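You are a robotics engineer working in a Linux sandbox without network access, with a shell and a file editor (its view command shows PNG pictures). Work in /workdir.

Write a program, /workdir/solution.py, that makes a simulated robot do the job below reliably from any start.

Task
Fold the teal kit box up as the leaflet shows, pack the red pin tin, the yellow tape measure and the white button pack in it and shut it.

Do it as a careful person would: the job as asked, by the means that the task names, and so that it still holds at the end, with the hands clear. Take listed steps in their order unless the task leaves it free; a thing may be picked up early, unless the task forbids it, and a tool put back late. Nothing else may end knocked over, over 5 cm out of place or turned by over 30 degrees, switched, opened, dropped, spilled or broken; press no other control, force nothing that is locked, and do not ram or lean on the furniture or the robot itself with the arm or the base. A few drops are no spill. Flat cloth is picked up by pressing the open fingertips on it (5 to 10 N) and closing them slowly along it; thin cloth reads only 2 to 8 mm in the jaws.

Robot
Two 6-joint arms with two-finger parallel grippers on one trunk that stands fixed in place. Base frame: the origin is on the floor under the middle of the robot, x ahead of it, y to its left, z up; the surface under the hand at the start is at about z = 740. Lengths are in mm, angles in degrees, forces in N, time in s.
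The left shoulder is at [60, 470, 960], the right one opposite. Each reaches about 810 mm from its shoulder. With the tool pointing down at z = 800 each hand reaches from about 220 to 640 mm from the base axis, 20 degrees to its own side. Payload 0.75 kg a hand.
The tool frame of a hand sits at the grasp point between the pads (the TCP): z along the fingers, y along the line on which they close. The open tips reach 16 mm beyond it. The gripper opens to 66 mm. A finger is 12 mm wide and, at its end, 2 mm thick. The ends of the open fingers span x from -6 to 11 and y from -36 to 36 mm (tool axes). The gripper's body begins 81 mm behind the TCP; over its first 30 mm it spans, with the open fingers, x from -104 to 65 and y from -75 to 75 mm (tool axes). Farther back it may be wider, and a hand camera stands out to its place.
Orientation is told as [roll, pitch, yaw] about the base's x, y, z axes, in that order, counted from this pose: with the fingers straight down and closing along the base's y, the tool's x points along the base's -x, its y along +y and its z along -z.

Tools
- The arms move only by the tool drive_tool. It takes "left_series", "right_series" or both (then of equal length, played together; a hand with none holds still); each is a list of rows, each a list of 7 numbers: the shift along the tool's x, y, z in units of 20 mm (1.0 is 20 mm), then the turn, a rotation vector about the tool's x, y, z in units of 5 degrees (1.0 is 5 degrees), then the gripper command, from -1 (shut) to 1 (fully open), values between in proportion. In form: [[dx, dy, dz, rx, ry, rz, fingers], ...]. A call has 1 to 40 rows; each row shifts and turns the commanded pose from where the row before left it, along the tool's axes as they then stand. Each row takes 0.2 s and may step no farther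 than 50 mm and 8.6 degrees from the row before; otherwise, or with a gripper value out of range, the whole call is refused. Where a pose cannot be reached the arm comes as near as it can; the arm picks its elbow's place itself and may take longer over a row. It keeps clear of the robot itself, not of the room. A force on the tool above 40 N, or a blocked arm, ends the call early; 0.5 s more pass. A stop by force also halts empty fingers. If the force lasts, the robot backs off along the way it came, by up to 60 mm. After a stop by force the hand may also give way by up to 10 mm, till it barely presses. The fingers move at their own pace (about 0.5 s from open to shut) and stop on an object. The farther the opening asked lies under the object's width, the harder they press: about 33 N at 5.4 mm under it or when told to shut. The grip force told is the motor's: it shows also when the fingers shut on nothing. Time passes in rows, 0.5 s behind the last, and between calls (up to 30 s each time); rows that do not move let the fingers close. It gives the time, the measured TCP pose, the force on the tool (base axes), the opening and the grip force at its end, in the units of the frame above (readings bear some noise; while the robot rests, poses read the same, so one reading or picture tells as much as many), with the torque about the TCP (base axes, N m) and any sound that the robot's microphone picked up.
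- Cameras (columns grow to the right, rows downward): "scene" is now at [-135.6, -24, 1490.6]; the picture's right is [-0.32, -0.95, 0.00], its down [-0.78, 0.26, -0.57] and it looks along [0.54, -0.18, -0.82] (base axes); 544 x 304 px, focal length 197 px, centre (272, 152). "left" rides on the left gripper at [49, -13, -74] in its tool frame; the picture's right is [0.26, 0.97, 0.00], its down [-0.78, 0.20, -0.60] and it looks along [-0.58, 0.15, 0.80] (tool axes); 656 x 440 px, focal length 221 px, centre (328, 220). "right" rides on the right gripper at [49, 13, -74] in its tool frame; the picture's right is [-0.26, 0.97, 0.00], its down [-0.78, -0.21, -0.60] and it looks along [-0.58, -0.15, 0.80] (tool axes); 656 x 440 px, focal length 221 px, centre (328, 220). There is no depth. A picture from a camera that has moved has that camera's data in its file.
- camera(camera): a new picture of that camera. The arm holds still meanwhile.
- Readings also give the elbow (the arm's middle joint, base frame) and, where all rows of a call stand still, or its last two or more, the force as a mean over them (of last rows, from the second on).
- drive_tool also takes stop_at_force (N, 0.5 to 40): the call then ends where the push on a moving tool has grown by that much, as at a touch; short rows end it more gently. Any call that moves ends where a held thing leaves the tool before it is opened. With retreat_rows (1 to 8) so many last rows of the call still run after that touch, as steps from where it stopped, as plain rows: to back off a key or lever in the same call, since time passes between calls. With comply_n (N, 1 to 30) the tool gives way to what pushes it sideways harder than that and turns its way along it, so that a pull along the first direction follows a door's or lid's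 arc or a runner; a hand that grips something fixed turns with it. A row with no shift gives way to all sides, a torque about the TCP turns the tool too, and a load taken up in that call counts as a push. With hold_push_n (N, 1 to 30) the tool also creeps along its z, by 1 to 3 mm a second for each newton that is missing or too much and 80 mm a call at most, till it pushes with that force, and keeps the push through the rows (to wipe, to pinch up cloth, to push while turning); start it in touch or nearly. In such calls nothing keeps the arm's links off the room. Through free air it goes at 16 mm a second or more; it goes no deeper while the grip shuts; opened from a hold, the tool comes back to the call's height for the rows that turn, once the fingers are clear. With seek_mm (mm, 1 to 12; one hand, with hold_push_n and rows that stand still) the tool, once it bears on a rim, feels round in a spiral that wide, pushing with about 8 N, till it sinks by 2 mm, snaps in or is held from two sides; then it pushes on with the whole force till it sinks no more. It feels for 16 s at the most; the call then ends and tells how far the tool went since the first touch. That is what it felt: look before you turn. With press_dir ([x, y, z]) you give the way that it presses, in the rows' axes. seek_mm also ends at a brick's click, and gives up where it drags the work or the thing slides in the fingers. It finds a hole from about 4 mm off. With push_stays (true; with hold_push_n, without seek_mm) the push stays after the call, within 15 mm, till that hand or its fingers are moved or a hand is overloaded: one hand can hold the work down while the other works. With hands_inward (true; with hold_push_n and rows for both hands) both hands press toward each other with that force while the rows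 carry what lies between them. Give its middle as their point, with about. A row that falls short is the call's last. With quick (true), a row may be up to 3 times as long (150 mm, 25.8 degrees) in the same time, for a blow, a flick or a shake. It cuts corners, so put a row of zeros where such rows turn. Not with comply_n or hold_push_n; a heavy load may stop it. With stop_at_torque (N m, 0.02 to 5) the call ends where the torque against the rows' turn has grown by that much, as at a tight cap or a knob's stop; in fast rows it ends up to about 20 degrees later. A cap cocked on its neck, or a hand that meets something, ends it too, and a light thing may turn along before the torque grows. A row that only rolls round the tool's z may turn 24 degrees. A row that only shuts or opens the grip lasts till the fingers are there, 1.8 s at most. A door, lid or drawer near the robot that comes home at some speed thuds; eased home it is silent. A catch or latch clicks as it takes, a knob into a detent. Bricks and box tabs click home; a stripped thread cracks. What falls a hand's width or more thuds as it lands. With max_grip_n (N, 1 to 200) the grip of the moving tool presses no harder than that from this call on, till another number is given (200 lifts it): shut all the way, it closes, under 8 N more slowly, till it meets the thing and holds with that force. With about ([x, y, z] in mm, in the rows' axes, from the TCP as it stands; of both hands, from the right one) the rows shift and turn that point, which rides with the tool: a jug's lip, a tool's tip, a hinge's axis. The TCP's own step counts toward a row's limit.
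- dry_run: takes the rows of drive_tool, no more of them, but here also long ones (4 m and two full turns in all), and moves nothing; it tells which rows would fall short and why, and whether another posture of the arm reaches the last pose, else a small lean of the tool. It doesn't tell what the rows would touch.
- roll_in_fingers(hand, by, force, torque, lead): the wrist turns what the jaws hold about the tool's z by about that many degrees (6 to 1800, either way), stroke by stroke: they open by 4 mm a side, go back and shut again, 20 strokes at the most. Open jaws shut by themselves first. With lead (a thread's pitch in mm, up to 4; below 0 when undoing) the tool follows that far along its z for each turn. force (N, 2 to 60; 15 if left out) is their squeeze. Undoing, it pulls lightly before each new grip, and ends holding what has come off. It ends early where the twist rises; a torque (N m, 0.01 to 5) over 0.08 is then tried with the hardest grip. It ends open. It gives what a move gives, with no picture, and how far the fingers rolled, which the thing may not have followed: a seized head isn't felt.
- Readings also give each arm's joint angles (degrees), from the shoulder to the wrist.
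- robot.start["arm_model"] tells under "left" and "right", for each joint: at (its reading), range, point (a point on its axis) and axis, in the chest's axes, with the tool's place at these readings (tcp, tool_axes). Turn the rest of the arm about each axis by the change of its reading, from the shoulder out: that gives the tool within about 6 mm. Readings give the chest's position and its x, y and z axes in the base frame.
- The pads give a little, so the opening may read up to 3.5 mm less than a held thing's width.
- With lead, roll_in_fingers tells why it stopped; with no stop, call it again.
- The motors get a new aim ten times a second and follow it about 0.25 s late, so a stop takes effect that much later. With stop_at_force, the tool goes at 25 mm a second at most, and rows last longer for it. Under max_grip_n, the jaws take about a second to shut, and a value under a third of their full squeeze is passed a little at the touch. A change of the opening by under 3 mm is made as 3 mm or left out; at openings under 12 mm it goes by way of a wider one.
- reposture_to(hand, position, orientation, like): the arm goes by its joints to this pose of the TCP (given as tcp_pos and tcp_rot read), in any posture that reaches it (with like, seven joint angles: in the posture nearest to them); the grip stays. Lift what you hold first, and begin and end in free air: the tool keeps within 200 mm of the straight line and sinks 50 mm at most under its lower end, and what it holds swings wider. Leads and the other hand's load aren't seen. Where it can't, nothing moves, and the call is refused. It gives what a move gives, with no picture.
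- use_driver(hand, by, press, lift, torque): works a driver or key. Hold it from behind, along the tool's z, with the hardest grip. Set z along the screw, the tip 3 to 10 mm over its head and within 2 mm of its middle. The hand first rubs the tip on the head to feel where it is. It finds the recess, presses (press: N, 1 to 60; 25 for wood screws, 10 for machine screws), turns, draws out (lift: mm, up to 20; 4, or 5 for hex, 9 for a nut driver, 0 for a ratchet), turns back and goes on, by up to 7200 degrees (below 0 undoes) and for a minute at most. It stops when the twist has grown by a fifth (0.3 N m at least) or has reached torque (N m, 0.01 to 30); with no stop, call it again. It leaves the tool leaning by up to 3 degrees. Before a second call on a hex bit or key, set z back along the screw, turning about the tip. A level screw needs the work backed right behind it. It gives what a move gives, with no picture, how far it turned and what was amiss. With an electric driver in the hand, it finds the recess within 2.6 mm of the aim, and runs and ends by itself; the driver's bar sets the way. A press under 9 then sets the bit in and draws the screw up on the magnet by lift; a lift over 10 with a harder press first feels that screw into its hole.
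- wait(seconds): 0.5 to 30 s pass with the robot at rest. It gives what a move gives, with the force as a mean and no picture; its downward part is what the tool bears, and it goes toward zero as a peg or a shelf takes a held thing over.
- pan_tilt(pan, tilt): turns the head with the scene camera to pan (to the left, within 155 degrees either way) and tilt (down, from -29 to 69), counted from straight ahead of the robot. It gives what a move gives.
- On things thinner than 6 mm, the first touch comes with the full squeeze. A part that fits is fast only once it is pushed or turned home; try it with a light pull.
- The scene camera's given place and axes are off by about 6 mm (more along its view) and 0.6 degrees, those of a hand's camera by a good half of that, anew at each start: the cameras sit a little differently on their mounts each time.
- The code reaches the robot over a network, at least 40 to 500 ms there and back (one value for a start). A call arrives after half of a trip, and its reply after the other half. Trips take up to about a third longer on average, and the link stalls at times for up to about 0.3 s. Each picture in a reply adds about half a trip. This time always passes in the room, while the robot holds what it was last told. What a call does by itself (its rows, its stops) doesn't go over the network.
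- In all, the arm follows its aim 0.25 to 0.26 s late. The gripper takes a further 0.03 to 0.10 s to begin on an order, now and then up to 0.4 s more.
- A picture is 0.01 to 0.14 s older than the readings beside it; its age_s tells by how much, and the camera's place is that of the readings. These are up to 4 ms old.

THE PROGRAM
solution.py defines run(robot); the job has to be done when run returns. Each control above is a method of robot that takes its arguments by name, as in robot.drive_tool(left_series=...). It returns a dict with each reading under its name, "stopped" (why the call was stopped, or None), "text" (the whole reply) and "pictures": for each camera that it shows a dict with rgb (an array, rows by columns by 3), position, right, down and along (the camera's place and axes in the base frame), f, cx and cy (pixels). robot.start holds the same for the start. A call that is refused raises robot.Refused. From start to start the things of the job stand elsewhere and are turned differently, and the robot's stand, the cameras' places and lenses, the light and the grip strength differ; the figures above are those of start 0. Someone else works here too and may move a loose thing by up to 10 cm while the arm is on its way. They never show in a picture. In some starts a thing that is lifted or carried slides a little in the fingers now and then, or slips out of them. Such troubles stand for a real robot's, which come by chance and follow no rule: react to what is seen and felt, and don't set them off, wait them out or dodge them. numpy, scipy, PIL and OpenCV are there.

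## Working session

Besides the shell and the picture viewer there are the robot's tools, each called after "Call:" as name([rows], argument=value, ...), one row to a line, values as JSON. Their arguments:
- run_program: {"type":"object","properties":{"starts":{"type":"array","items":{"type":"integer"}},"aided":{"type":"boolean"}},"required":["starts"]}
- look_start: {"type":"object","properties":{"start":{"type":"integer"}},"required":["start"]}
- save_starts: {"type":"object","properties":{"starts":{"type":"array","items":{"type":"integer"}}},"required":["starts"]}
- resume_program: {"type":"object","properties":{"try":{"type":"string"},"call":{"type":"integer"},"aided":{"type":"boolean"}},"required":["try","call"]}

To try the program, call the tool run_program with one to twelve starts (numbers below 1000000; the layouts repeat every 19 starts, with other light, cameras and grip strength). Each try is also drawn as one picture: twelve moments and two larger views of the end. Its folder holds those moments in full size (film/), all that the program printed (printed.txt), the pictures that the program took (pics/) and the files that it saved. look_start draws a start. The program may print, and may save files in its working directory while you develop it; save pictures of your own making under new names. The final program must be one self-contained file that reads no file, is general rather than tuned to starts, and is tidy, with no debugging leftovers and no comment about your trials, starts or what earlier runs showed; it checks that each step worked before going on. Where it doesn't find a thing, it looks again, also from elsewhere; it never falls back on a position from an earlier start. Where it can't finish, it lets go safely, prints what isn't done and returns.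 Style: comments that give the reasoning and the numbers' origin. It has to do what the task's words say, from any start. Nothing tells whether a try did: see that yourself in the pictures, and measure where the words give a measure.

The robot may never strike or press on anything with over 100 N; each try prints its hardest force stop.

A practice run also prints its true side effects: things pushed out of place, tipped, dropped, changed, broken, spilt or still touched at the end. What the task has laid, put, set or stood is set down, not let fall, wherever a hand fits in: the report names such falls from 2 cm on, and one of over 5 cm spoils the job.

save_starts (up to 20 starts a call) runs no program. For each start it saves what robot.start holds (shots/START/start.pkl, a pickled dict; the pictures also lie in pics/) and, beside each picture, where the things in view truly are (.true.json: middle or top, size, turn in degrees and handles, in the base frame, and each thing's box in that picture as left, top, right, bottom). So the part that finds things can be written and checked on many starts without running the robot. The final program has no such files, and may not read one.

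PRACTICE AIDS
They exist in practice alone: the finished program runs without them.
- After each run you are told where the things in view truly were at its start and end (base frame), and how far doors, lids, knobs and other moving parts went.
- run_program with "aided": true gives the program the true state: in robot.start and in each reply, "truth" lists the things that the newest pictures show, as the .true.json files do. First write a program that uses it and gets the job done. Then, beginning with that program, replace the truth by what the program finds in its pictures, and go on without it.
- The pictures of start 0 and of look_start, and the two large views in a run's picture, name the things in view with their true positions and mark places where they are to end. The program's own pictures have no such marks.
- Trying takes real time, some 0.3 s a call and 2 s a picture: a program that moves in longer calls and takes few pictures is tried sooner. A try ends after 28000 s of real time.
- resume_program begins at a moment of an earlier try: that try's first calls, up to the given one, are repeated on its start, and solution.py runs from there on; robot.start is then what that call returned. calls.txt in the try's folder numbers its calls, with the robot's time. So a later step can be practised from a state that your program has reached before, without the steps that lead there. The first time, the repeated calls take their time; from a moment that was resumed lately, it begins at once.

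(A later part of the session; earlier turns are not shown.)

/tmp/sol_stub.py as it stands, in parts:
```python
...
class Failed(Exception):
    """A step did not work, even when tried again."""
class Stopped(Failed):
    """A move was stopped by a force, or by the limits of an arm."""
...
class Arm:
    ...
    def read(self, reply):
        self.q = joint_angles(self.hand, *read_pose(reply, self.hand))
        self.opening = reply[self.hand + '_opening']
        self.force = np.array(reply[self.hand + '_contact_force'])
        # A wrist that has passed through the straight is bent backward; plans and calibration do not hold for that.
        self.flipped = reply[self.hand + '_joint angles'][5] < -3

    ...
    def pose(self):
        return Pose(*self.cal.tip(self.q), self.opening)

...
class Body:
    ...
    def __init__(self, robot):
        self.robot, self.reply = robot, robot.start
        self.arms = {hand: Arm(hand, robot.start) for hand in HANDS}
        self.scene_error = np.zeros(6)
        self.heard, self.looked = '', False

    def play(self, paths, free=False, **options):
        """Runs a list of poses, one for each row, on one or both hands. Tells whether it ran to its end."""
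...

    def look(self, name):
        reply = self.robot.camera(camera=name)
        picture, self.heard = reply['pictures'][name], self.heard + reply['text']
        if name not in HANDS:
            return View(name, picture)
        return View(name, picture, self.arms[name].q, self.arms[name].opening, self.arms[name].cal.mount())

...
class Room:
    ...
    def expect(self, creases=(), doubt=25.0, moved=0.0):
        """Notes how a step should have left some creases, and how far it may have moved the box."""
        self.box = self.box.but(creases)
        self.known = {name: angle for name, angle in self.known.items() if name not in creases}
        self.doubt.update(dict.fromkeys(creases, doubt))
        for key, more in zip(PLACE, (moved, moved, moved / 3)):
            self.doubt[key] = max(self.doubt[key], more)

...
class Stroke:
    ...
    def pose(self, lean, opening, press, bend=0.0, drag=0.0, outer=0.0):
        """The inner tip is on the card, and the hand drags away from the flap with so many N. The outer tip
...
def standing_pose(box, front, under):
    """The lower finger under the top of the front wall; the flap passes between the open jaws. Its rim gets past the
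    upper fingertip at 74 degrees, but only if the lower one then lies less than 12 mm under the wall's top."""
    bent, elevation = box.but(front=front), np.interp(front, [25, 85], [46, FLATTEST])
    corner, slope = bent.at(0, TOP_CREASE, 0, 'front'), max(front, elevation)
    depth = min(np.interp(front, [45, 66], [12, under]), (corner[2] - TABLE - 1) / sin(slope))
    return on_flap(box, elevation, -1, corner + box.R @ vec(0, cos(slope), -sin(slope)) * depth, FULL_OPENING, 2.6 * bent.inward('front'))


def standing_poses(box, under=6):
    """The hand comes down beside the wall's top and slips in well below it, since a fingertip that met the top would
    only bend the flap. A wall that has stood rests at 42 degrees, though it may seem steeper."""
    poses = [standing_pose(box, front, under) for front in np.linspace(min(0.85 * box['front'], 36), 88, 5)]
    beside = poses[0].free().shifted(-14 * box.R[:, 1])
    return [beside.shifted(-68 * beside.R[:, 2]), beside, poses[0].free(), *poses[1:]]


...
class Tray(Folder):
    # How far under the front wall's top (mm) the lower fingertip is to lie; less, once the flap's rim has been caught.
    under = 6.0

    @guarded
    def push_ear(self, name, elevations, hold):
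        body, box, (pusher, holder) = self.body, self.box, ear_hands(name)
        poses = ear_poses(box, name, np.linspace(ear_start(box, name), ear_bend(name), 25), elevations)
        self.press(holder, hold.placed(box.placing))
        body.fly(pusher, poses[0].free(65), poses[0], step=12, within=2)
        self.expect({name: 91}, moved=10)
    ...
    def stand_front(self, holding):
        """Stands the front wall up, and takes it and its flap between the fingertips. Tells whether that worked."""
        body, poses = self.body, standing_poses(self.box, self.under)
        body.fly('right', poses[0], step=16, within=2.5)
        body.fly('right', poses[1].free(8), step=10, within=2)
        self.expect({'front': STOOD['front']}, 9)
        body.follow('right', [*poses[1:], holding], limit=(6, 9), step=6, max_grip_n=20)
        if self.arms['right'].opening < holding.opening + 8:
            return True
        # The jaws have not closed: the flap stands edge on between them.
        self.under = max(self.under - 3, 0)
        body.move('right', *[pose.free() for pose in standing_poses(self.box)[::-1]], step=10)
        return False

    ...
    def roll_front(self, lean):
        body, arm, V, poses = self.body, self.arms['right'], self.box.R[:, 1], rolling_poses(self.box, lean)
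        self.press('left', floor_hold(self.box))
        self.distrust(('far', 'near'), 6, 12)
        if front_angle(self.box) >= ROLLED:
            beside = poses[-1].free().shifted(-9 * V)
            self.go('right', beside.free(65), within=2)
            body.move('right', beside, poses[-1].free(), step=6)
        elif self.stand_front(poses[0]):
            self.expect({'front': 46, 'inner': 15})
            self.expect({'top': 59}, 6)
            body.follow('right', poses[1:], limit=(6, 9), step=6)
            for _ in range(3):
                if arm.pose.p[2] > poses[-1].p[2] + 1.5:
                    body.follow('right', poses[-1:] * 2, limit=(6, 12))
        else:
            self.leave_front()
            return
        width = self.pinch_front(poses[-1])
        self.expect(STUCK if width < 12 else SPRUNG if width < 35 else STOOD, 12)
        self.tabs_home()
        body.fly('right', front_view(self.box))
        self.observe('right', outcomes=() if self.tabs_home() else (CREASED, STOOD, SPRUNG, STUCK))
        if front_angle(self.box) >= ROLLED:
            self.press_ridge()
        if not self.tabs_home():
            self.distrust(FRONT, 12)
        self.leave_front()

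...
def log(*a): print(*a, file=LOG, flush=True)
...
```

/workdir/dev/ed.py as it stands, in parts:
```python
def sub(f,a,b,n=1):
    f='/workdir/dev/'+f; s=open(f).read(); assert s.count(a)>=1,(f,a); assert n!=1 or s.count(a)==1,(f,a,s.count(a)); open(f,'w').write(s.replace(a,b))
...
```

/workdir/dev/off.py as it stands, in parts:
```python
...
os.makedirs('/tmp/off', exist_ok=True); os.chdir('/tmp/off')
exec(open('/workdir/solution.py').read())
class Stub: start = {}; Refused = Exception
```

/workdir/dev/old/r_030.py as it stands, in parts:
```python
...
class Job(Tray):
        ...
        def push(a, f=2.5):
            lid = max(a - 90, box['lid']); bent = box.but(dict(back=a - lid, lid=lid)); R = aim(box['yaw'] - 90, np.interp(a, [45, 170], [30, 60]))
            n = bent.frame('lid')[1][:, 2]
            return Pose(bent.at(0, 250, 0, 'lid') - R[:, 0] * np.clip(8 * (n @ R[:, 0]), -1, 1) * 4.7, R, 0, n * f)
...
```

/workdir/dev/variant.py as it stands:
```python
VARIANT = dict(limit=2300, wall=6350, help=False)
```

```bash
cd /workdir/dev; cat > /tmp/rolls.py <<'E'
import re,glob
for f in sorted(glob.glob('/workdir/runs/063*/log.txt')):
    st={}; cur=None; out=[]
    def S(): return '/'.join(str(round(st.get(k,0))) for k in('fr','to','in'))
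    for line in open(f):
        for k,v in re.findall(r'(\w+)=(-?[\d.]+)',line): st[k]=float(v)
        if line.startswith('>roll_front'): cur=[f'ears {round(st["Ff"])},{round(st["Nf"])} sides {round(st["F"])},{round(st["N"])} start {S()}']; out.append(cur); last=None
        elif line.startswith('>') and not line.startswith('>back_off') or 'CHECKPOINT' in line: cur=None
        elif cur is not None:
            if 'click' in line: cur.append('CLICK')
            if line.startswith('>back_off'): cur.append('BACKOFF')
            if 'stopped' in line: cur.append('STOP')
            m=re.match(r'\s+\d+ (\w+) r .* o(\d+)',line)
            if m and m.group(1) in('stand_front','roll_front','pinch_front','press_ridge'):
                tag=m.group(1)[:2]
                s=S()
                if s!=last: cur.append((tag+':' if not any(c.startswith(tag+':') for c in cur) else '')+s+(f'o{m.group(2)}' if tag=='pi' else '')); last=s
    print(f[18:26])
    for c in out: print('  ',' '.join(c)[:420])
E
python3 /tmp/rolls.py; cat /tmp/s1.txt /tmp/s2.txt
```

```text
start190
   ears 89,91 sides 86,80 start 9/56/1 st:9/56/1 25/56/1 39/56/1 52/56/1 73/50/1 94/25/-3 46/43/-1
   ears 90,91 sides 83,80 start 46/43/-1 st:46/43/-1 52/43/-1 60/43/-1 71/43/-1 84/43/-1 92/43/-1 ro:92/47/0 92/59/1 92/67/6 89/55/2 80/94/11 84/88/24 89/97/52 89/97/50 STOP 90/97/57 90/93/66 pi:90/72/108o9 90/74/106o9 90/79/100o21 pr:90/80/99 CLICK 90/82/97 89/82/97 89/84/96
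start192
   ears 88,94 sides 87,82 start 8/57/1 st:8/57/1 26/57/1 42/57/1 52/57/1 87/57/1 89/57/1 ro:90/66/3 90/84/5 90/93/9 90/70/3 90/82/3 90/98/12 90/98/25 90/98/32 90/98/49 STOP 90/97/61 pi:90/72/108o9 90/78/102o9 CLICK 90/81/98o21 pr:90/84/95 90/86/93
start193
   ears 85,92 sides 82,83 start 8/53/1 st:8/53/1 29/53/1 44/53/1 55/53/1 86/53/1 92/54/1 ro:95/61/1 95/63/1 95/66/1 95/60/1 96/59/15 96/59/21 95/56/26 STOP 95/62/19 BACKOFF
   ears 85,93 sides 82,82 start 55/54/11 st:55/54/11 57/62/11 57/68/12 67/70/12 67/61/12 66/54/11 76/54/11 84/54/11 ro:89/56/15 91/62/21 91/62/34 88/63/16 90/73/19 89/95/25 89/98/32 90/98/34 STOP 90/98/47 90/98/59 pi:90/72/108o9 90/77/103o9 90/79/100o20 pr:90/80/100 CLICK 90/82/97 90/92/88 89/94/85
start194
   ears 87,90 sides 86,88 start 8/56/1 st:8/56/1 26/56/1 39/56/1 50/56/1 70/52/1 66/61/1 34/56/1
   ears 87,90 sides 86,88 start 34/56/2 st:34/56/2 44/56/2 58/56/2 69/56/2 85/56/2 91/56/2 ro:91/63/2 91/66/2 91/70/2 91/67/2 91/65/2 91/76/4 91/89/4 STOP 86/92/4 BACKOFF
   ears 87,90 sides 86,90 start 52/56/1 st:52/56/1 57/56/1 59/56/1 58/56/1 52/56/1 40/73/-2 ro:29/69/0 29/78/0 27/78/0 52/67/0 27/74/0 20/74/0 28/78/0 26/89/0 7/99/0 6/99/0 pi:0/92/3o2 0/91/3o2 0/75/3o14 12/56/1o50
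   ears 86,89 sides 86,90 start 13/56/1 st:13/56/1 33/56/1 50/56/1 67/56/1 86/56/1 91/60/1 ro:91/66/1 91/70/1 91/67/1 91/72/9 91/85/9 91/86/7 STOP 91/87/6 BACKOFF
   ears 87,90 sides 86,90 start 52/56/2 st:52/56/2 57/69/2 58/69/2 58/78/4 69/76/4 68/67/4 65/56/2 76/56/2 84/56/2 86/58/2 ro:90/70/2 90/84/6 90/94/8 90/68/4 90/81/4 90/97/11 90/98/24 90/98/29 90/98/53 STOP 90/98/59 pi:90/72/108o9 CLICK 90/80/101o9 90/80/99o20 pr:90/81/98 89/89/90 89/92/88
start196
   ears 88,92 sides 86,85 start 8/56/1 st:8/56/1 26/56/1 41/56/1 56/56/1 70/52/1 64/65/1 35/57/1
   ears 88,92 sides 86,85 start 35/57/2 st:35/57/2 47/57/2 58/57/2 72/57/2 86/57/2 91/66/2 ro:91/75/2 91/82/2 91/87/2 91/89/2 91/92/2 91/94/2 91/96/2 STOP 91/92/2 BACKOFF
   ears 88,92 sides 86,90 start 52/57/1 st:52/57/1 56/62/1 56/64/1 56/70/1 67/72/1 67/66/1 56/57/1 65/57/1 76/57/1 88/57/1 ro:75/89/4 81/92/5 87/95/5 79/76/4 81/91/6 84/91/18 85/80/40 89/98/55 89/98/58 89/98/61 pi:90/69/110o10 CLICK 90/80/101o9 90/80/99o23 pr:90/84/95 90/92/87 89/95/84
start197
   ears 86,90 sides 87,84 start 8/55/1 st:8/55/1 28/55/1 41/55/1 57/55/1 70/52/1 70/53/1 36/46/0
   ears 86,90 sides 87,84 start 36/46/0 st:36/46/0 50/46/0 61/46/0 71/46/0 84/46/0 89/70/0 ro:91/73/0 91/75/0 91/82/0 91/84/0 91/86/0 91/93/0 89/96/0 91/96/0 STOP 91/91/2 BACKOFF
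   ears 86,90 sides 88,91 start 52/56/1 st:52/56/1 57/63/1 57/68/1 65/72/1 65/66/1 62/56/1 70/56/1 83/56/1 88/56/1 ro:88/64/1 90/72/3 85/56/2 88/67/2 90/80/4 90/92/5 STOP BACKOFF
   ears 86,90 sides 88,90 start 52/56/1 st:52/56/1 57/66/1 57/72/3 67/75/3 68/67/3 63/56/1 72/56/1 83/56/1 90/56/1 ro:90/61/1 90/71/3 90/56/2 90/64/2 90/78/4 90/90/6 STOP 87/91/6 BACKOFF
   ears 86,90 sides 88,90 start 47/52/1 st:47/52/1 58/52/1 68/52/1 78/52/1 86/52/1 90/52/1 ro:90/62/1 90/71/3 90/56/2 90/64/2 90/79/4 90/90/6 STOP 90/91/6 BACKOFF BACKOFF
   ears 86,90 sides 88,90 start 52/56/2 st:52/56/2 57/62/2 57/63/2 57/72/3 67/72/3 67/66/3 61/56/1 69/56/1 80/56/1 77/70/1 ro:79/80/3 86/87/6 90/93/6 82/71/4 82/88/6 84/88/24 87/88/41 88/98/41 88/98/56 88/98/62 pi:90/71/109o9 CLICK 90/80/101o9 90/80/99o21 pr:90/91/88 90/92/87
start198
   ears 86,94 sides 84,83 start 9/53/1 st:9/53/1 20/53/1 38/53/1 56/53/1 73/49/1 94/23/-4 46/41/-1
   ears 86,94 sides 81,78 start 46/41/-1 st:46/41/-1 53/41/-1 61/41/-1 70/41/-1 82/41/-1 85/56/4 ro:87/68/6 89/88/6 91/89/9 87/76/4 90/88/6 90/99/19 90/99/33 90/99/44 90/99/56 90/99/58 pi:90/72/109o9 90/74/106o9 CLICK 90/80/100o22 90/80/99o50 pr:90/86/93 89/89/90
start202
   ears 84,89 sides 84,78 start 8/54/1 st:8/54/1 29/54/1 41/54/1 55/54/1 86/52/1 88/54/1 ro:89/67/4 91/74/10 91/85/14 89/70/4 91/86/6 91/97/18 91/99/29 STOP 91/97/42 STOP 91/98/56 91/98/58 pi:91/73/108o9 91/76/105o9 90/80/99o19 CLICK pr:89/84/95 89/91/88
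start204
   ears 86,89 sides 86,83 start 9/57/1 st:9/57/1 26/57/1 41/57/1 53/57/1 73/49/0 90/49/0 ro:90/66/3 90/84/5 90/95/10 90/72/3 90/86/4 90/98/14 90/98/26 STOP 90/98/39 90/98/54 STOP 90/98/58 pi:90/72/108o9 CLICK 90/80/101o9 90/80/99o19 pr:90/83/96 89/86/93 89/91/88
start205
   ears 86,89 sides 86,82 start 9/53/1 st:9/53/1 25/53/1 40/53/1 54/53/1 73/49/1 92/27/-4 45/41/-1
   ears 86,90 sides 85,82 start 45/41/-1 st:45/41/-1 52/41/-1 62/41/-1 75/41/-1 84/41/-1 86/59/2 ro:86/72/4 90/85/6 90/97/9 90/72/4 90/83/4 90/98/16 90/98/27 90/98/39 STOP 90/98/54 STOP 90/98/60 pi:90/72/108o9 90/77/103o9 90/80/100o21 pr:90/80/99 CLICK 90/82/97 89/86/94
start206
   ears 87,90 sides 84,80 start 9/55/1 st:9/55/1 28/55/1 41/55/1 51/55/1 70/52/1 92/43/-1 ro:92/49/0 92/61/2 92/65/10 92/56/2 92/64/3 92/64/20 92/78/20 STOP 88/84/13 BACKOFF
   ears 87,89 sides 84,87 start 52/56/8 st:52/56/8 55/64/8 55/72/9 65/72/9 62/64/8 64/56/8 75/56/8 84/56/8 82/58/8 ro:84/69/9 88/79/12 91/86/12 84/64/9 85/81/12 87/94/20 89/98/27 STOP 89/96/44 89/98/55 89/98/60 pi:90/73/107o9 90/78/101o21 pr:90/79/100 CLICK 90/81/98 90/84/96 90/92/88
start207
   ears 86,89 sides 85,81 start 8/58/1 st:8/58/1 30/58/1 40/58/1 53/58/1 70/54/1 56/75/3 34/58/2
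   ears 86,89 sides 85,81 start 34/58/2 st:34/58/2 48/58/2 59/58/2 70/58/2 84/58/2 92/64/2 ro:92/70/2 92/73/0 92/75/0 92/75/-1 92/76/-1 92/76/3 89/93/0 STOP 91/91/0 BACKOFF
   ears 86,89 sides 85,87 start 52/58/1 st:52/58/1 56/70/1 56/75/3 64/78/3 66/70/3 62/59/1 73/59/1 83/59/1 91/56/1 ro:91/60/1 91/71/1 91/58/1 91/64/1 91/75/8 91/85/10 STOP 91/87/9 BACKOFF
   ears 86,89 sides 85,87 start 52/58/2 st:52/58/2 56/70/2 56/76/3 64/80/3 66/69/3 61/59/1 72/59/1 83/59/1 82/63/1 ro:84/75/4 88/85/6 91/90/10 85/71/3 87/88/6 89/97/18 89/97/29 89/98/37 STOP 89/98/58 pi:90/73/108o9 90/78/102o9 CLICK 90/80/98o21 pr:90/85/94 90/90/89
```

```bash
cd /workdir/dev; for s in 197 207 194 206; do echo == $s; grep -B5 "^>back_off" ../runs/063_start$s/log.txt | sed 's/  */ /g; s/\[ /[/g' | grep -v "^--" | cut -c1-235 | head -24; done | head -70; cat /tmp/s1.txt /tmp/s2.txt
```

```text
== 197
 451 roll_front r [2 -47 58] e[2. 8.5 17.8] F[-4 -6 21] o45 g0 | F=89.7 to=92.8
 452 roll_front r [2 -49 53] e[1.8 7.8 18. ] F[-4 -7 22] o42 g0 | Ff=90.2 fr=88.8 to=96.2 N=90.1 Nf=91.2
 453 roll_front r [2 -50 53] e[2. 10.1 27.3] F[1 5 32] o37 g4 | Ff=92.7 fr=90.7 Nf=95
 ! 454 ['stopped in row 2 (right hand): the force on the tool passed its limit at 44 N (the readings are from after the stop); the commanded pose is now the measured one']
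 454 roll_front r [2 -52 54] e[0. 0. 0.] F[-5 -8 2] o32 g1 | to=91 in=1.8 Nf=92.4
>back_off
 502 roll_front r [3 -49 54] e[3. 6.7 13.9] F[-4 -7 19] o46 g0 | Ff=91.4 fr=89.5 to=79.7 in=3.8
 503 roll_front r [3 -51 49] e[2.9 6.5 14. ] F[-4 -6 18] o43 g0 | F=89.3 to=91.6 in=5.4
 504 roll_front r [3 -52 49] e[3.3 8.4 23.7] F[1 4 29] o38 g4 | Ff=90.4 fr=90.5
 ! 505 ['stopped in row 2 (right hand): the force on the tool passed its limit at 44 N (the readings are from after the stop); the commanded pose is now the measured one']
 505 roll_front r [3 -53 50] e[0. 0. 0.] F[-3 -5 1] o36 g1 | y=118
>back_off
 556 roll_front r [3 -49 57] e[3.2 6.6 16.1] F[-8 -10 23] o47 g0 | F=88.7 to=78.5 in=3.9
 557 roll_front r [3 -51 51] e[3.5 6.3 15.7] F[-7 -11 23] o42 g3 | to=89.8 in=6.1
 558 roll_front r [4 -52 51] e[3.9 7.9 25.2] F[-4 -2 31] o39 g5 | 
 ! 559 ['stopped in row 2 (right hand): the force on the tool passed its limit at 46 N (the readings are from after the stop); the commanded pose is now the measured one']
 559 roll_front r [6 -55 53] e[0. 0. 0.] F[-7 -9 1] o44 g0 | Ff=89.4 fr=86.7 to=91.4
>back_off
 619 roll_front r [4 -54 56] e[4.3 1.7 15.9] F[-5 -9 21] o47 g0 | F=88.7 to=78.9 in=3.9
 620 roll_front r [4 -55 51] e[4.4 1.9 16. ] F[-4 -9 20] o42 g2 | to=90 in=6.2
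 621 roll_front r [5 -56 51] e[4.9 3.6 25.5] F[0 1 33] o39 g6 | yaw=16
 ! 622 ['stopped in row 2 (right hand): the force on the tool passed its limit at 46 N (the readings are from after the stop); the commanded pose is now the measured one']
 622 roll_front r [5 -57 52] e[0. 0. 0.] F[0 1 1] o36 g2 | y=120 to=91.4
>back_off
== 207
 423 roll_front r [2 -48 66] e[1.6 8.6 19.7] F[-7 -10 23] o48 g0 | to=75.8
 424 roll_front r [1 -47 60] e[1.4 8.2 19.7] F[-6 -9 27] o45 g0 | y=67 in=3.1 N=85.1
 425 roll_front r [2 -49 54] e[1.6 7.6 18.8] F[-4 -9 27] o42 g0 | F=90.2 Ff=104.7 fr=89.4 to=93.1 in=0.1 N=90.2 Nf=104.8
 ! 426 ['stopped in row 2 (right hand): the force on the tool passed its limit at 42 N (the readings are from after the stop); the commanded pose is now the measured one']
 426 roll_front r [1 -50 54] e[0. 0. 0.] F[1 1 3] o37 g2 | Ff=100.6 fr=90.9 to=91.3 Nf=100.9
>back_off
 460 roll_front r [2 -50 57] e[2.3 5.7 16.5] F[-7 -10 24] o46 g0 | F=86.6 Ff=98 to=74.8 in=7.5 Nf=98.2
 461 roll_front r [3 -51 52] e[2.6 5.9 16.5] F[-4 -9 22] o43 g3 | F=89 to=85.3 in=10.1 N=89
 462 roll_front r [2 -53 52] e[2.3 7.2 26.4] F[1 5 36] o39 g6 | 
 ! 463 ['stopped in row 2 (right hand): the force on the tool passed its limit at 47 N (the readings are from after the stop); the commanded pose is now the measured one']
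 463 roll_front r [2 -56 52] e[0. 0. 0.] F[-2 -5 1] o33 g2 | to=87.2 in=9.1
>back_off
 ! 569 ["left hand out of reach, approached as far as the arm can: row 1 (row 1: the arm can't take that pose from this posture; short by 6.0 mm and 3.0 degrees)"]
 569 lift l [92 193 15] e[0. 0. 0.] F[-3 9 15] o45 g0 | y=151
 570 lift l [86 187 40] e[-4.6 -18.7 9.5] F[4 -3 -4] o66 g0 | x=365 y=140 yaw=5 z=741
 ! 571 ["left hand out of reach, approached as far as the arm can: row 1 (row 1: the arm can't take that pose from this posture; short by 5.0 mm and 6.0 degrees)"]
 571 lift l [84 189 39] e[0. 0. 0.] F[2 -2 -3] o66 g0 | 
>back_off
== 194
 396 roll_front r [3 -50 62] e[3.1 5.4 21.1] F[-4 -9 25] o47 g0 | Ff=99.7 to=75.7 in=3.9 Nf=99
 397 roll_front r [3 -52 56] e[3.2 5.1 20.9] F[-2 -9 26] o41 g1 | F=89.4 Ff=98.6 to=88.8 N=89.4 Nf=97.7
 398 roll_front r [3 -54 56] e[3.2 6.5 30.3] F[-2 -3 35] o38 g5 | 
 ! 399 ['stopped in row 2 (right hand): the force on the tool passed its limit at 49 N (the readings are from after the stop); the commanded pose is now the measured one']
 399 roll_front r [3 -54 56] e[0. 0. 0.] F[-1 1 2] o46 g0 | Ff=95.1 fr=86.5 to=92.1 Nf=90.9
>back_off
 512 roll_front r [4 -51 61] e[3.5 4.5 20.2] F[-7 -13 26] o45 g3 | to=71.6 in=8.7 Nf=110.4
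 513 roll_front r [3 -52 56] e[3.2 5.5 20.5] F[-5 -11 26] o43 g3 | F=89 Ff=103.9 to=84.7 Nf=103.9
 514 roll_front r [3 -54 56] e[3.4 6.5 29.9] F[-1 3 38] o38 g7 | to=86.2 in=7
 ! 515 ['stopped in row 2 (right hand): the force on the tool passed its limit at 50 N (the readings are from after the stop); the commanded pose is now the measured one']
 515 roll_front r [4 -56 56] e[0. 0. 0.] F[-3 -6 2] o31 g0 | y=121 Ff=100 to=87.3 in=5.5 Nf=95.1
>back_off
 ! 700 ["left hand out of reach, approached as far as the arm can: row 1 (row 1: the arm can't take that pose from this posture; short by 8.0 mm and 7.0 degrees)"]
 700 lift l [89 178 13] e[0. 0. 0.] F[-1 4 8] o39 g0 | x=345 y=159 yaw=5
 701 lift l [87 196 30] e[-9.1 -7.4 1.4] F[4 -3 -4] o66 g0 | x=344 y=154 yaw=4
 ! 702 ["left hand out of reach, approached as far as the arm can: row 1 (row 1: the arm can't take that pose from this posture; short by 7.0 mm and 5.0 degrees)"]
 702 lift l [82 197 30] e[0. 0. 0.] F[0 -1 -2] o66 g0 | 
>back_off
 731 tow l [-68 -20 57] e[22. 15.5 -5.9] F[4 -4 0] o45 g0 | x=360 y=176 z=742
 732 tow l [-76 -22 57] e[14.2 13.2 -6.1] F[2 -3 -2] o45 g0 | x=358 y=174 yaw=4
 733 tow l [-69 -21 59] e[21.3 14.3 -3.6] F[2 -5 -3] o45 g0 | 
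 ! 734 ['stopped in row 4 (left hand): the force on the tool passed its limit at 48 N (the readings are from after the stop); the commanded pose is now the measured one']
 734 tow l [-67 -33 58] e[0. 0. 0.] F[0 0 3] o45 g0 | x=361 y=164 z=741
>back_off
== 206
```

```bash
cd /workdir/dev; for s in 197 192; do echo == $s; grep "stand_front\|roll_front\|  !" ../runs/063_start$s/log.txt | sed 's/  */ /g; s/\[ /[/g' | awk '/>roll_front/{n++} n>=1' | awk -v s=$s '/>roll_front/{n++} (s==197&&(n==2||n==4))||(s==192&&n==1)' | cut -c1-150 | head -48; done
```

```text
== 197
>roll_front 22
 437 stand_front r [2 -151 91] e[1.8 1.1 1.2] F[-7 -3 2] o66 g0 | 
 438 stand_front r [1 -104 50] e[0.6 -0.8 -0.3] F[-7 -5 3] o66 g0 | 
 439 stand_front r [1 -103 42] e[1. 0.4 0.1] F[-7 -5 3] o66 g0 | 
 440 stand_front r [0 -89 41] e[0.3 0.2 -0.6] F[-7 -4 3] o66 g0 | 
 441 stand_front r [-1 -79 54] e[-1. 4. 0.9] F[4 2 -6] o66 g0 | fr=50.4
 442 stand_front r [-1 -77 64] e[-1.3 3. -1.9] F[10 4 -7] o66 g0 | z=742 fr=61.2
 443 stand_front r [-1 -72 73] e[-1. -0.1 -1.1] F[5 1 -5] o66 g0 | tilt=1 Ff=87.4 fr=71.4
 444 stand_front r [2 -63 83] e[2.2 -1.7 5.9] F[-6 -6 3] o66 g0 | z=741 tilt=0 Ff=88.9 fr=83.6
 445 stand_front r [2 -59 74] e[1.9 7.4 18.9] F[-6 -5 12] o43 g0 | Ff=92.4 fr=89.4 to=69.8 N=84.9 Nf=97
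 446 roll_front r [2 -53 71] e[2.2 8.2 18.8] F[-8 -7 18] o44 g0 | Ff=94.2 fr=90.7 to=73.1 N=85.9 Nf=98.8
 447 roll_front r [2 -50 67] e[1.8 8. 19.2] F[-4 -4 14] o44 g0 | to=74.7
 448 roll_front r [2 -47 62] e[1.9 8.5 18.8] F[-7 -9 22] o45 g0 | F=88.3 to=81.9 N=87.7
 449 roll_front r [2 -51 71] e[2.3 8.7 17.9] F[0 0 15] o48 g0 | to=84.4 Nf=97.3
 450 roll_front r [2 -47 65] e[2.2 9.1 18.7] F[-5 -7 18] o48 g0 | Ff=92.8 to=86.2 N=88.9 Nf=94.6
 451 roll_front r [2 -47 58] e[2. 8.5 17.8] F[-4 -6 21] o45 g0 | F=89.7 to=92.8
 452 roll_front r [2 -49 53] e[1.8 7.8 18. ] F[-4 -7 22] o42 g0 | Ff=90.2 fr=88.8 to=96.2 N=90.1 Nf=91.2
 453 roll_front r [2 -50 53] e[2. 10.1 27.3] F[1 5 32] o37 g4 | Ff=92.7 fr=90.7 Nf=95
 ! 454 ['stopped in row 2 (right hand): the force on the tool passed its limit at 44 N (the readings are from after the stop); the commanded pose is n
 454 roll_front r [2 -52 54] e[0. 0. 0.] F[-5 -8 2] o32 g1 | to=91 in=1.8 Nf=92.4
>roll_front 16
 541 stand_front r [0 -148 91] e[-0.4 2.1 -1.4] F[0 1 3] o66 g0 | 
 542 stand_front r [-1 -150 93] e[-0.7 0.7 -0.3] F[5 4 -2] o66 g0 | 
 543 stand_front r [1 -102 54] e[1.1 -1. 0.5] F[-6 -5 3] o66 g0 | fr=56.8 to=65.7
 544 stand_front r [1 -102 48] e[0.6 -0.6 1.7] F[-2 -3 4] o66 g0 | to=71.6 in=2.6
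 545 stand_front r [1 -88 45] e[0.5 -1.1 -1.2] F[-7 -5 3] o66 g0 | fr=67.1 to=75.2
 546 stand_front r [0 -79 57] e[-0.2 4.4 0.9] F[5 3 -3] o66 g0 | fr=68.2 to=66.6
 547 stand_front r [-3 -74 67] e[-2.9 5.2 -1.1] F[9 4 -5] o66 g0 | fr=63.2 to=56 in=1.4
 548 stand_front r [-3 -70 74] e[-3. 1.5 -0.3] F[-5 -3 1] o66 g1 | Ff=87.6 fr=72.4
 549 stand_front r [0 -62 79] e[-0.5 -0.4 2.2] F[-6 -6 3] o66 g0 | Ff=88.8 fr=82.9
 550 stand_front r [3 -60 70] e[3.2 5.5 15. ] F[-8 -7 13] o42 g0 | Ff=91.3 fr=90
 551 roll_front r [3 -56 67] e[3. 5.8 15.3] F[-10 -9 20] o45 g0 | Nf=91.9
 552 roll_front r [3 -52 63] e[3. 5.5 15.6] F[-9 -10 20] o46 g0 | Ff=92.4 to=61
 553 roll_front r [3 -50 59] e[3. 6. 15.8] F[-8 -10 20] o46 g0 | to=71.4 in=2.8
 554 roll_front r [4 -54 69] e[3.6 5.9 15.5] F[0 -1 17] o49 g0 | Ff=90.8 to=56.1 in=1.6 Nf=90.5
 555 roll_front r [3 -49 63] e[3.5 6.9 16.3] F[-8 -9 20] o50 g0 | to=64.2
 556 roll_front r [3 -49 57] e[3.2 6.6 16.1] F[-8 -10 23] o47 g0 | F=88.7 to=78.5 in=3.9
 557 roll_front r [3 -51 51] e[3.5 6.3 15.7] F[-7 -11 23] o42 g3 | to=89.8 in=6.1
 558 roll_front r [4 -52 51] e[3.9 7.9 25.2] F[-4 -2 31] o39 g5 | 
 ! 559 ['stopped in row 2 (right hand): the force on the tool passed its limit at 46 N (the readings are from after the stop); the commanded pose is n
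 559 roll_front r [6 -55 53] e[0. 0. 0.] F[-7 -9 1] o44 g0 | Ff=89.4 fr=86.7 to=91.4
== 192
>roll_front 16
 384 stand_front r [3 -157 77] e[2.5 3.2 4.6] F[0 0 3] o66 g0 | 
 385 stand_front r [1 -159 73] e[0.5 1. 0.2] F[1 1 2] o66 g0 | 
 386 stand_front r [0 -113 30] e[0.3 -0.1 -1.9] F[-4 -5 4] o66 g0 | 
 387 stand_front r [-1 -112 25] e[-0.7 0.3 0.8] F[-2 -2 5] o66 g0 | 
 388 stand_front r [5 -101 25] e[5.5 -2.2 0.8] F[-4 -5 2] o66 g0 | 
 389 stand_front r [1 -90 37] e[1.3 0.4 -1.1] F[1 -1 -6] o66 g0 | fr=25.5
 390 stand_front r [0 -83 51] e[0.3 -0.2 -4.2] F[5 4 -7] o66 g0 | z=742 fr=41.5
 391 stand_front r [1 -78 67] e[0.8 -2.8 -2.3] F[6 3 -8] o66 g1 | z=746 tilt=3 fr=52.1 ba=3.3
 392 stand_front r [-2 -62 76] e[-1.6 -0.7 2.1] F[-3 -8 3] o66 g0 | z=741 tilt=0 fr=86.6 ba=0
 393 stand_front r [-1 -64 55] e[-1. 1.7 0.4] F[-3 -7 3] o45 g1 | Nf=95.8 fr=89.1 Ff=90.4
 394 roll_front r [-2 -61 53] e[-1.7 0.4 1.3] F[-4 -7 4] o45 g0 | N=83.8 Nf=98.4 fr=90.3 to=65.5 in=2.8 Ff=92.6
 395 roll_front r [-2 -59 45] e[-2.4 -0.7 -2.9] F[-4 -10 4] o45 g0 | N=88.2 to=83.9 in=5.1 F=88.6 Ff=93.6
 396 roll_front r [-2 -58 40] e[-2.3 -1.5 -3.1] F[-2 -7 5] o45 g0 | N=90.7 to=92.6 in=8.6 F=89.7
 397 roll_front r [-1 -58 50] e[-1.3 1.3 -3.1] F[4 3 -4] o49 g3 | Nf=93.7 to=70.2 in=3 F=88.6 Ff=91
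 398 roll_front r [0 -57 48] e[0.5 -0.6 1.6] F[-3 -10 2] o48 g1 | to=81.7
 399 roll_front r [-1 -57 37] e[-1.2 -1.2 -3.8] F[-2 -9 5] o45 g0 | to=98.2 in=12 F=90
 400 roll_front r [-1 -59 33] e[-0.9 -1.7 -2.4] F[-5 -16 6] o43 g3 | Nf=92.1 in=24.7
 401 roll_front r [0 -61 31] e[0.4 -0.6 4.8] F[1 3 10] o39 g7 | in=31.8
 402 roll_front r [3 -64 20] e[2.7 -1.7 2.9] F[-3 -12 10] o32 g6 | x=394 in=48.9
 ! 403 ['stopped in row 2 (right hand): the held thing left the tool; the commanded pose is now the measured one']
 404 roll_front r [3 -66 10] e[1.7 -8. -6.6] F[7 10 0] o28 g6 | to=96.7 in=60.7
 ! 407 ['heard: click, click']
 409 roll_front r [-1 -177 128] e[-0.7 -1.7 3.3] F[5 6 -2] o64 g0 | 
 ! 491 ['stopped in row 2 (left hand): the held thing left the tool; the commanded pose is now the measured one']
 ! 492 ['stopped in row 3 (left hand): the held thing left the tool; the commanded pose is now the measured one']
 ! 549 ['stopped in row 4 (left hand): the held thing left the tool; the commanded pose is now the measured one']
```

```bash
cd /workdir/dev; cat > /tmp/r2.py <<'E'
import re,glob
for f in sorted(glob.glob('/workdir/runs/063*/log.txt')):
    rolls=open(f).read().split('>roll_front')[1:]; out=[]
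    for r in rolls:
        r=r.split('\n>lift')[0].split('CHECKPOINT')[0]
        L=re.findall(r'stand_front r \[([^\]]*)\] e\[([^\]]*)\] F\[[^\]]*\] o(\d+)',r)
        k=max(i for i,l in enumerate(L) if int(l[2])>=62 and (i+1<len(L)) and (int(L[i+1][2])<62 or i+2==len(L)))
        g=lambda l:(round(float(l[1].split()[2]),1))
        out.append(f"[{g(L[k-1])} {g(L[k])} z{L[k][0].split()[2]} hold {g(L[k+1])} o{L[k+1][2]} {'OK' if 'click' in r else 'BO' if '>back_off' in r else 'no'}]")
    print(f[23:26],*out)
E
python3 /tmp/r2.py; cat /tmp/s1.txt /tmp/s2.txt
```

```text
190 [-6.8 -6.1 z68 hold 19.5 o55 no] [1.0 2.4 z80 hold 15.5 o44 OK]
192 [-2.3 2.1 z76 hold 0.4 o45 OK]
193 [-4.3 2.8 z77 hold 17.7 o44 BO] [-0.0 -3.3 z71 hold -0.6 o45 OK]
194 [-3.4 6.5 z61 hold 5.5 o66 no] [-2.8 4.9 z82 hold 19.8 o44 BO] [2.6 0.4 z78 hold 4.7 o46 no] [-5.2 3.5 z81 hold 19.4 o44 BO] [0.5 -1.1 z76 hold 0.1 o45 OK]
196 [-6.5 2.9 z58 hold 4.7 o66 no] [-2.4 5.8 z83 hold 20.6 o43 BO] [1.8 3.7 z81 hold 14.7 o43 OK]
197 [-2.9 -5.8 z68 hold 9.6 o60 no] [-1.1 5.9 z83 hold 18.9 o43 BO] [0.6 2.7 z80 hold 12.7 o43 BO] [-0.3 2.2 z79 hold 15.0 o42 BO] [3.2 2.1 z79 hold 14.7 o42 BO] [1.9 2.6 z80 hold -1.8 o44 OK]
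198 [-6.0 -2.9 z71 hold 21.0 o54 no] [-0.3 -0.9 z76 hold 2.6 o46 OK]
202 [-5.7 2.3 z76 hold 4.3 o45 OK]
204 [-6.5 -3.5 z71 hold 7.6 o45 OK]
205 [-4.9 -3.0 z71 hold 20.4 o55 no] [1.2 -0.6 z77 hold 0.8 o46 OK]
206 [-5.9 -4.2 z70 hold 16.3 o44 BO] [0.7 -0.6 z74 hold -0.8 o45 OK]
207 [-7.0 -5.6 z69 hold -0.0 o60 no] [-1.5 4.0 z81 hold 18.6 o42 BO] [0.8 -0.9 z76 hold 15.2 o42 BO] [-0.2 -1.0 z76 hold 0.2 o45 OK]
done t 1115 wall 31
7 foot 471 t 1115 pics 161 cpu 31 [293.  81.  -5.] [[300, 160, -5], [306, 180, -5], [324, 220, -5], [366, 380, -30], [318, 160, 0], [318, 200, 0], [360, 120, 10], [366, 40, 10], [300, 180, -20], [312, 80, -10]] {} worst [('stroke', 2), ('ear_st', -1)]
done t 1150 wall 67
4 foot 469 t 1150 pics 165 cpu 36 [300.   7.  26.] [[288, 60, 26], [306, 40, 26], [366, 340, -30], [318, 20, 0], [348, 200, -5], [342, 120, 10], [348, 60, 10], [354, 40, 10], [360, 60, 10], [300, 120, -20], [318, 100, -10]] {} worst []
done t 1102 wall 32
14 foot 474 t 1102 pics 159 cpu 32 [272.  -2.   3.] [[318, 60, 3], [330, 60, 3], [372, 360, -25], [324, 60, 0], [378, -40, 15], [342, 40, 10], [348, 40, 5], [324, 140, -15], [324, 100, -10]] {} worst []
done t 1114 wall 67
0 foot 487 t 1114 pics 165 cpu 36 [278. 157.   0.] [[318, 160, 0], [330, 200, 0], [378, 320, -20], [330, 160, 0], [348, 200, -5], [342, 120, 10], [324, 120, -5], [330, 100, 0], [360, 100, 5], [384, 100, 0], [360, 80, 0]] {} worst []
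```

```bash
cd /workdir/dev; cat > /tmp/edit2.py <<'E'
exec(open('/workdir/dev/ed.py').read())
sub('src/g_tray.py','''    upper fingertip at 74 degrees, but only if the lower one then lies less than 12 mm under the wall's top."""''',
'''    upper fingertip at 74 degrees, but only if the lower one then lies less than 12 mm under the wall's top.
    From there on it goes lower again, since the springy arm rises as the load falls off."""''')
sub('src/g_tray.py','np.interp(front, [45, 66], [12, under])','np.interp(front, [45, 66, 76, 88], [12, under, under, under + 4])')
sub('src/g_tray.py','def standing_poses(box, under=6):','def standing_poses(box, under=4):')
sub('src/g_tray.py','''    # How far under the front wall's top (mm) the lower fingertip is to lie; less, once the flap's rim has been caught.
    under = 6.0''','''    # How far under the front wall's top (mm) the lower fingertip is to lie. It is made less when the flap's rim
    # has jammed, and more when the fingertip has slipped over the top.
    under = 4.0''')
sub('src/g_tray.py','''        body, poses = self.body, standing_poses(self.box, self.under)
''','''        # While the wall's crease is still stiff, the box tips up a little with the push.
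        body, stiff = self.body, self.box['front'] < 25
        poses = standing_poses(self.box, self.under - 2 * stiff)
''')
sub('src/g_tray.py','''        self.under = max(self.under - 3, 0)
''','''        if not stiff:
            self.under = max(self.under - 2, 0)
''')
sub('src/g_tray.py','''            self.expect({'top': 59}, 6)
''','''            self.expect({'top': 59}, 6)
            # The lower fingertip belongs 15 mm under the top; if the hand stays about that much too high, it lies on the top.
            if arm.pose.p[2] > poses[0].p[2] + 11:
                self.under = min(self.under + 2, 8)
                raise Stopped('the lower finger has slipped onto the front wall')
''')
E
python3 /tmp/edit2.py; ./build.sh spy.py truth.py variant.py r.py; cp ../solution.py /tmp/sol_stub.py; (timeout 80 python3 stub.py 9 > /tmp/s1.txt 2>&1 & timeout 80 python3 stub.py 10 > /tmp/s2.txt 2>&1; wait); cat /tmp/s1.txt /tmp/s2.txt; grep -c "slipped" /tmp/off/log9.txt; grep "^>back_off\|^>roll" /tmp/off/log9.txt; sed -n 1,14p src/a_core.py; cp -r src old/src_ctx19b
cat > guarded.sh <<'E'
#!/bin/bash
# the clean build, with a limit on real time (seconds)
cd /workdir/dev; ./build.sh; cp ../solution.py /workdir/dev/final_solution.py
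python3 - "$1" <<'P'
import sys
s=open('/workdir/solution.py').read()
assert s.count('import re\n')==1 and s.count("    def look(self, name):\n")==1 and s.count("        self.heard, self.looked = '', False\n")==1
s=s.replace('import re\n','import re\nimport time\n')
s=s.replace("        self.heard, self.looked = '', False\n","        self.heard, self.looked = '', False\n        self.deadline = time.time() + %s\n"%sys.argv[1])
s=s.replace("    def look(self, name):\n","    def look(self, name):\n        if time.time() > self.deadline:\n            raise Failed('the time is up')\n")
open('/workdir/solution.py','w').write(s)
P
python3 -m py_compile ../solution.py; diff ../solution.py final_solution.py
E
chmod +x guarded.sh; ./guarded.sh 6700; python3 -m pyflakes ../solution.py 2>&1 | head
```

```text
done t 1105 wall 31
9 foot 474 t 1105 pics 157 cpu 31 [304.  22.  27.] [[294, 40, 27], [300, 120, 27], [372, 360, -25], [324, 60, 0], [378, -40, 15], [342, 60, 10], [348, 40, 5], [324, 140, -15], [324, 100, -10]] {} worst []
done t 1100 wall 32
10 foot 481 t 1100 pics 161 cpu 32 [273. 165. -20.] [[318, 280, -20], [330, 280, -20], [378, 360, -20], [330, 160, 0], [318, 200, 0], [360, 140, 5], [324, 120, 15], [360, 120, 10], [354, 80, 5], [360, 40, -5]] {} worst [('stroke', 1), ('stroke', 0), ('stroke', -1)]
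0
>roll_front 0
import re
from collections import namedtuple
from contextlib import suppress

import cv2
import numpy as np
from scipy.linalg import block_diag
from scipy.ndimage import map_coordinates
from scipy.spatial.transform import Rotation

X, Y, Z = np.eye(3)
HANDS = ('left', 'right')
TABLE = 740.0

2d1
< import time
1035d1033
<         self.deadline = time.time() + 6700
1126,1127d1123
<         if time.time() > self.deadline:
<             raise Failed('the time is up')
python3.13: No module named pyflakes
```

```bash
cd /workdir/dev; ./guarded.sh 6850 >/dev/null; cat > /tmp/names.py <<'E'
import dis,builtins,types,sys
src=open(sys.argv[1]).read(); g={'__name__':'sol'}; code=compile(src,'s','exec'); exec(code,g)
def walk(c):
    for i in dis.get_instructions(c):
        if i.opname=='LOAD_GLOBAL' and i.argval not in g and not hasattr(builtins,i.argval): print('UNDEFINED',i.argval,c.co_name)
    for k in c.co_consts:
        if isinstance(k,types.CodeType): walk(k)
walk(code); print('names ok', len(src.splitlines()))
E
python3 /tmp/names.py ../solution.py; cat r.py | head -40; grep -n "truth\|open(" ../solution.py
```

```text
names ok 2687
def run(robot):
    try: job = begin(robot)
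    except Exception as e: log(traceback.format_exc()); pickle.dump(PICS, open('pics.pkl', 'wb')); return print('survey failed', repr(e))
    stages(job)
```

```bash
cd /workdir/dev; grep -n "def begin" -A14 truth.py | cut -c1-200; grep -n "def stages" -A22 truth.py | cut -c1-200
```

```text
30:def begin(robot):
31-    global JOB
32-    JOB = job = Job(Body(Spy(robot))); job.survey(); st = job.body.robot.state(); T = job.body.robot.things
33-    job.frame = (vec(st['x'], st['y'], st['yaw']) if 'x' in st else job.box.placing, job.box.placing)
34-    log('SURVEY', *job.frame, 'leaflet', job.leaflet.foot, 'board', job.board.centre, [(k, T[k]['centre']) for k in ('box leaflet', 'notions board') if k in T]); [log(a.cal.values) for a in job.arm
35-    save(job, 'survey'); return job
36-def stages(job, first=1, last=None):
37-    _do = job.back_off
38-    for i, (words, step, *a) in list(enumerate(job.steps()))[first:last]:
39-        VARIANT['began'] = job.body.reply['t']
40-        def logged(*a):
41-            try: step(*a)
42-            except Failed as e: log('FAILED', words, repr(e)); print('retry', words, repr(e)[:60], end='; '); raise
43-        try:
44-            job.do(logged, *a); save(job, f'{i}')
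36:def stages(job, first=1, last=None):
37-    _do = job.back_off
38-    for i, (words, step, *a) in list(enumerate(job.steps()))[first:last]:
39-        VARIANT['began'] = job.body.reply['t']
40-        def logged(*a):
41-            try: step(*a)
42-            except Failed as e: log('FAILED', words, repr(e)); print('retry', words, repr(e)[:60], end='; '); raise
43-        try:
44-            job.do(logged, *a); save(job, f'{i}')
45-        except Exception as e:
46-            log(traceback.format_exc()); print('failed in', words, repr(e)[:70], end=' '); break
47-        finally: pickle.dump(PICS, open('pics.pkl', 'wb'))
48-    else: print('done', end=' ')
49-    print('t', round(job.body.reply['t']), 'wall', round(time.time() - T0))
```

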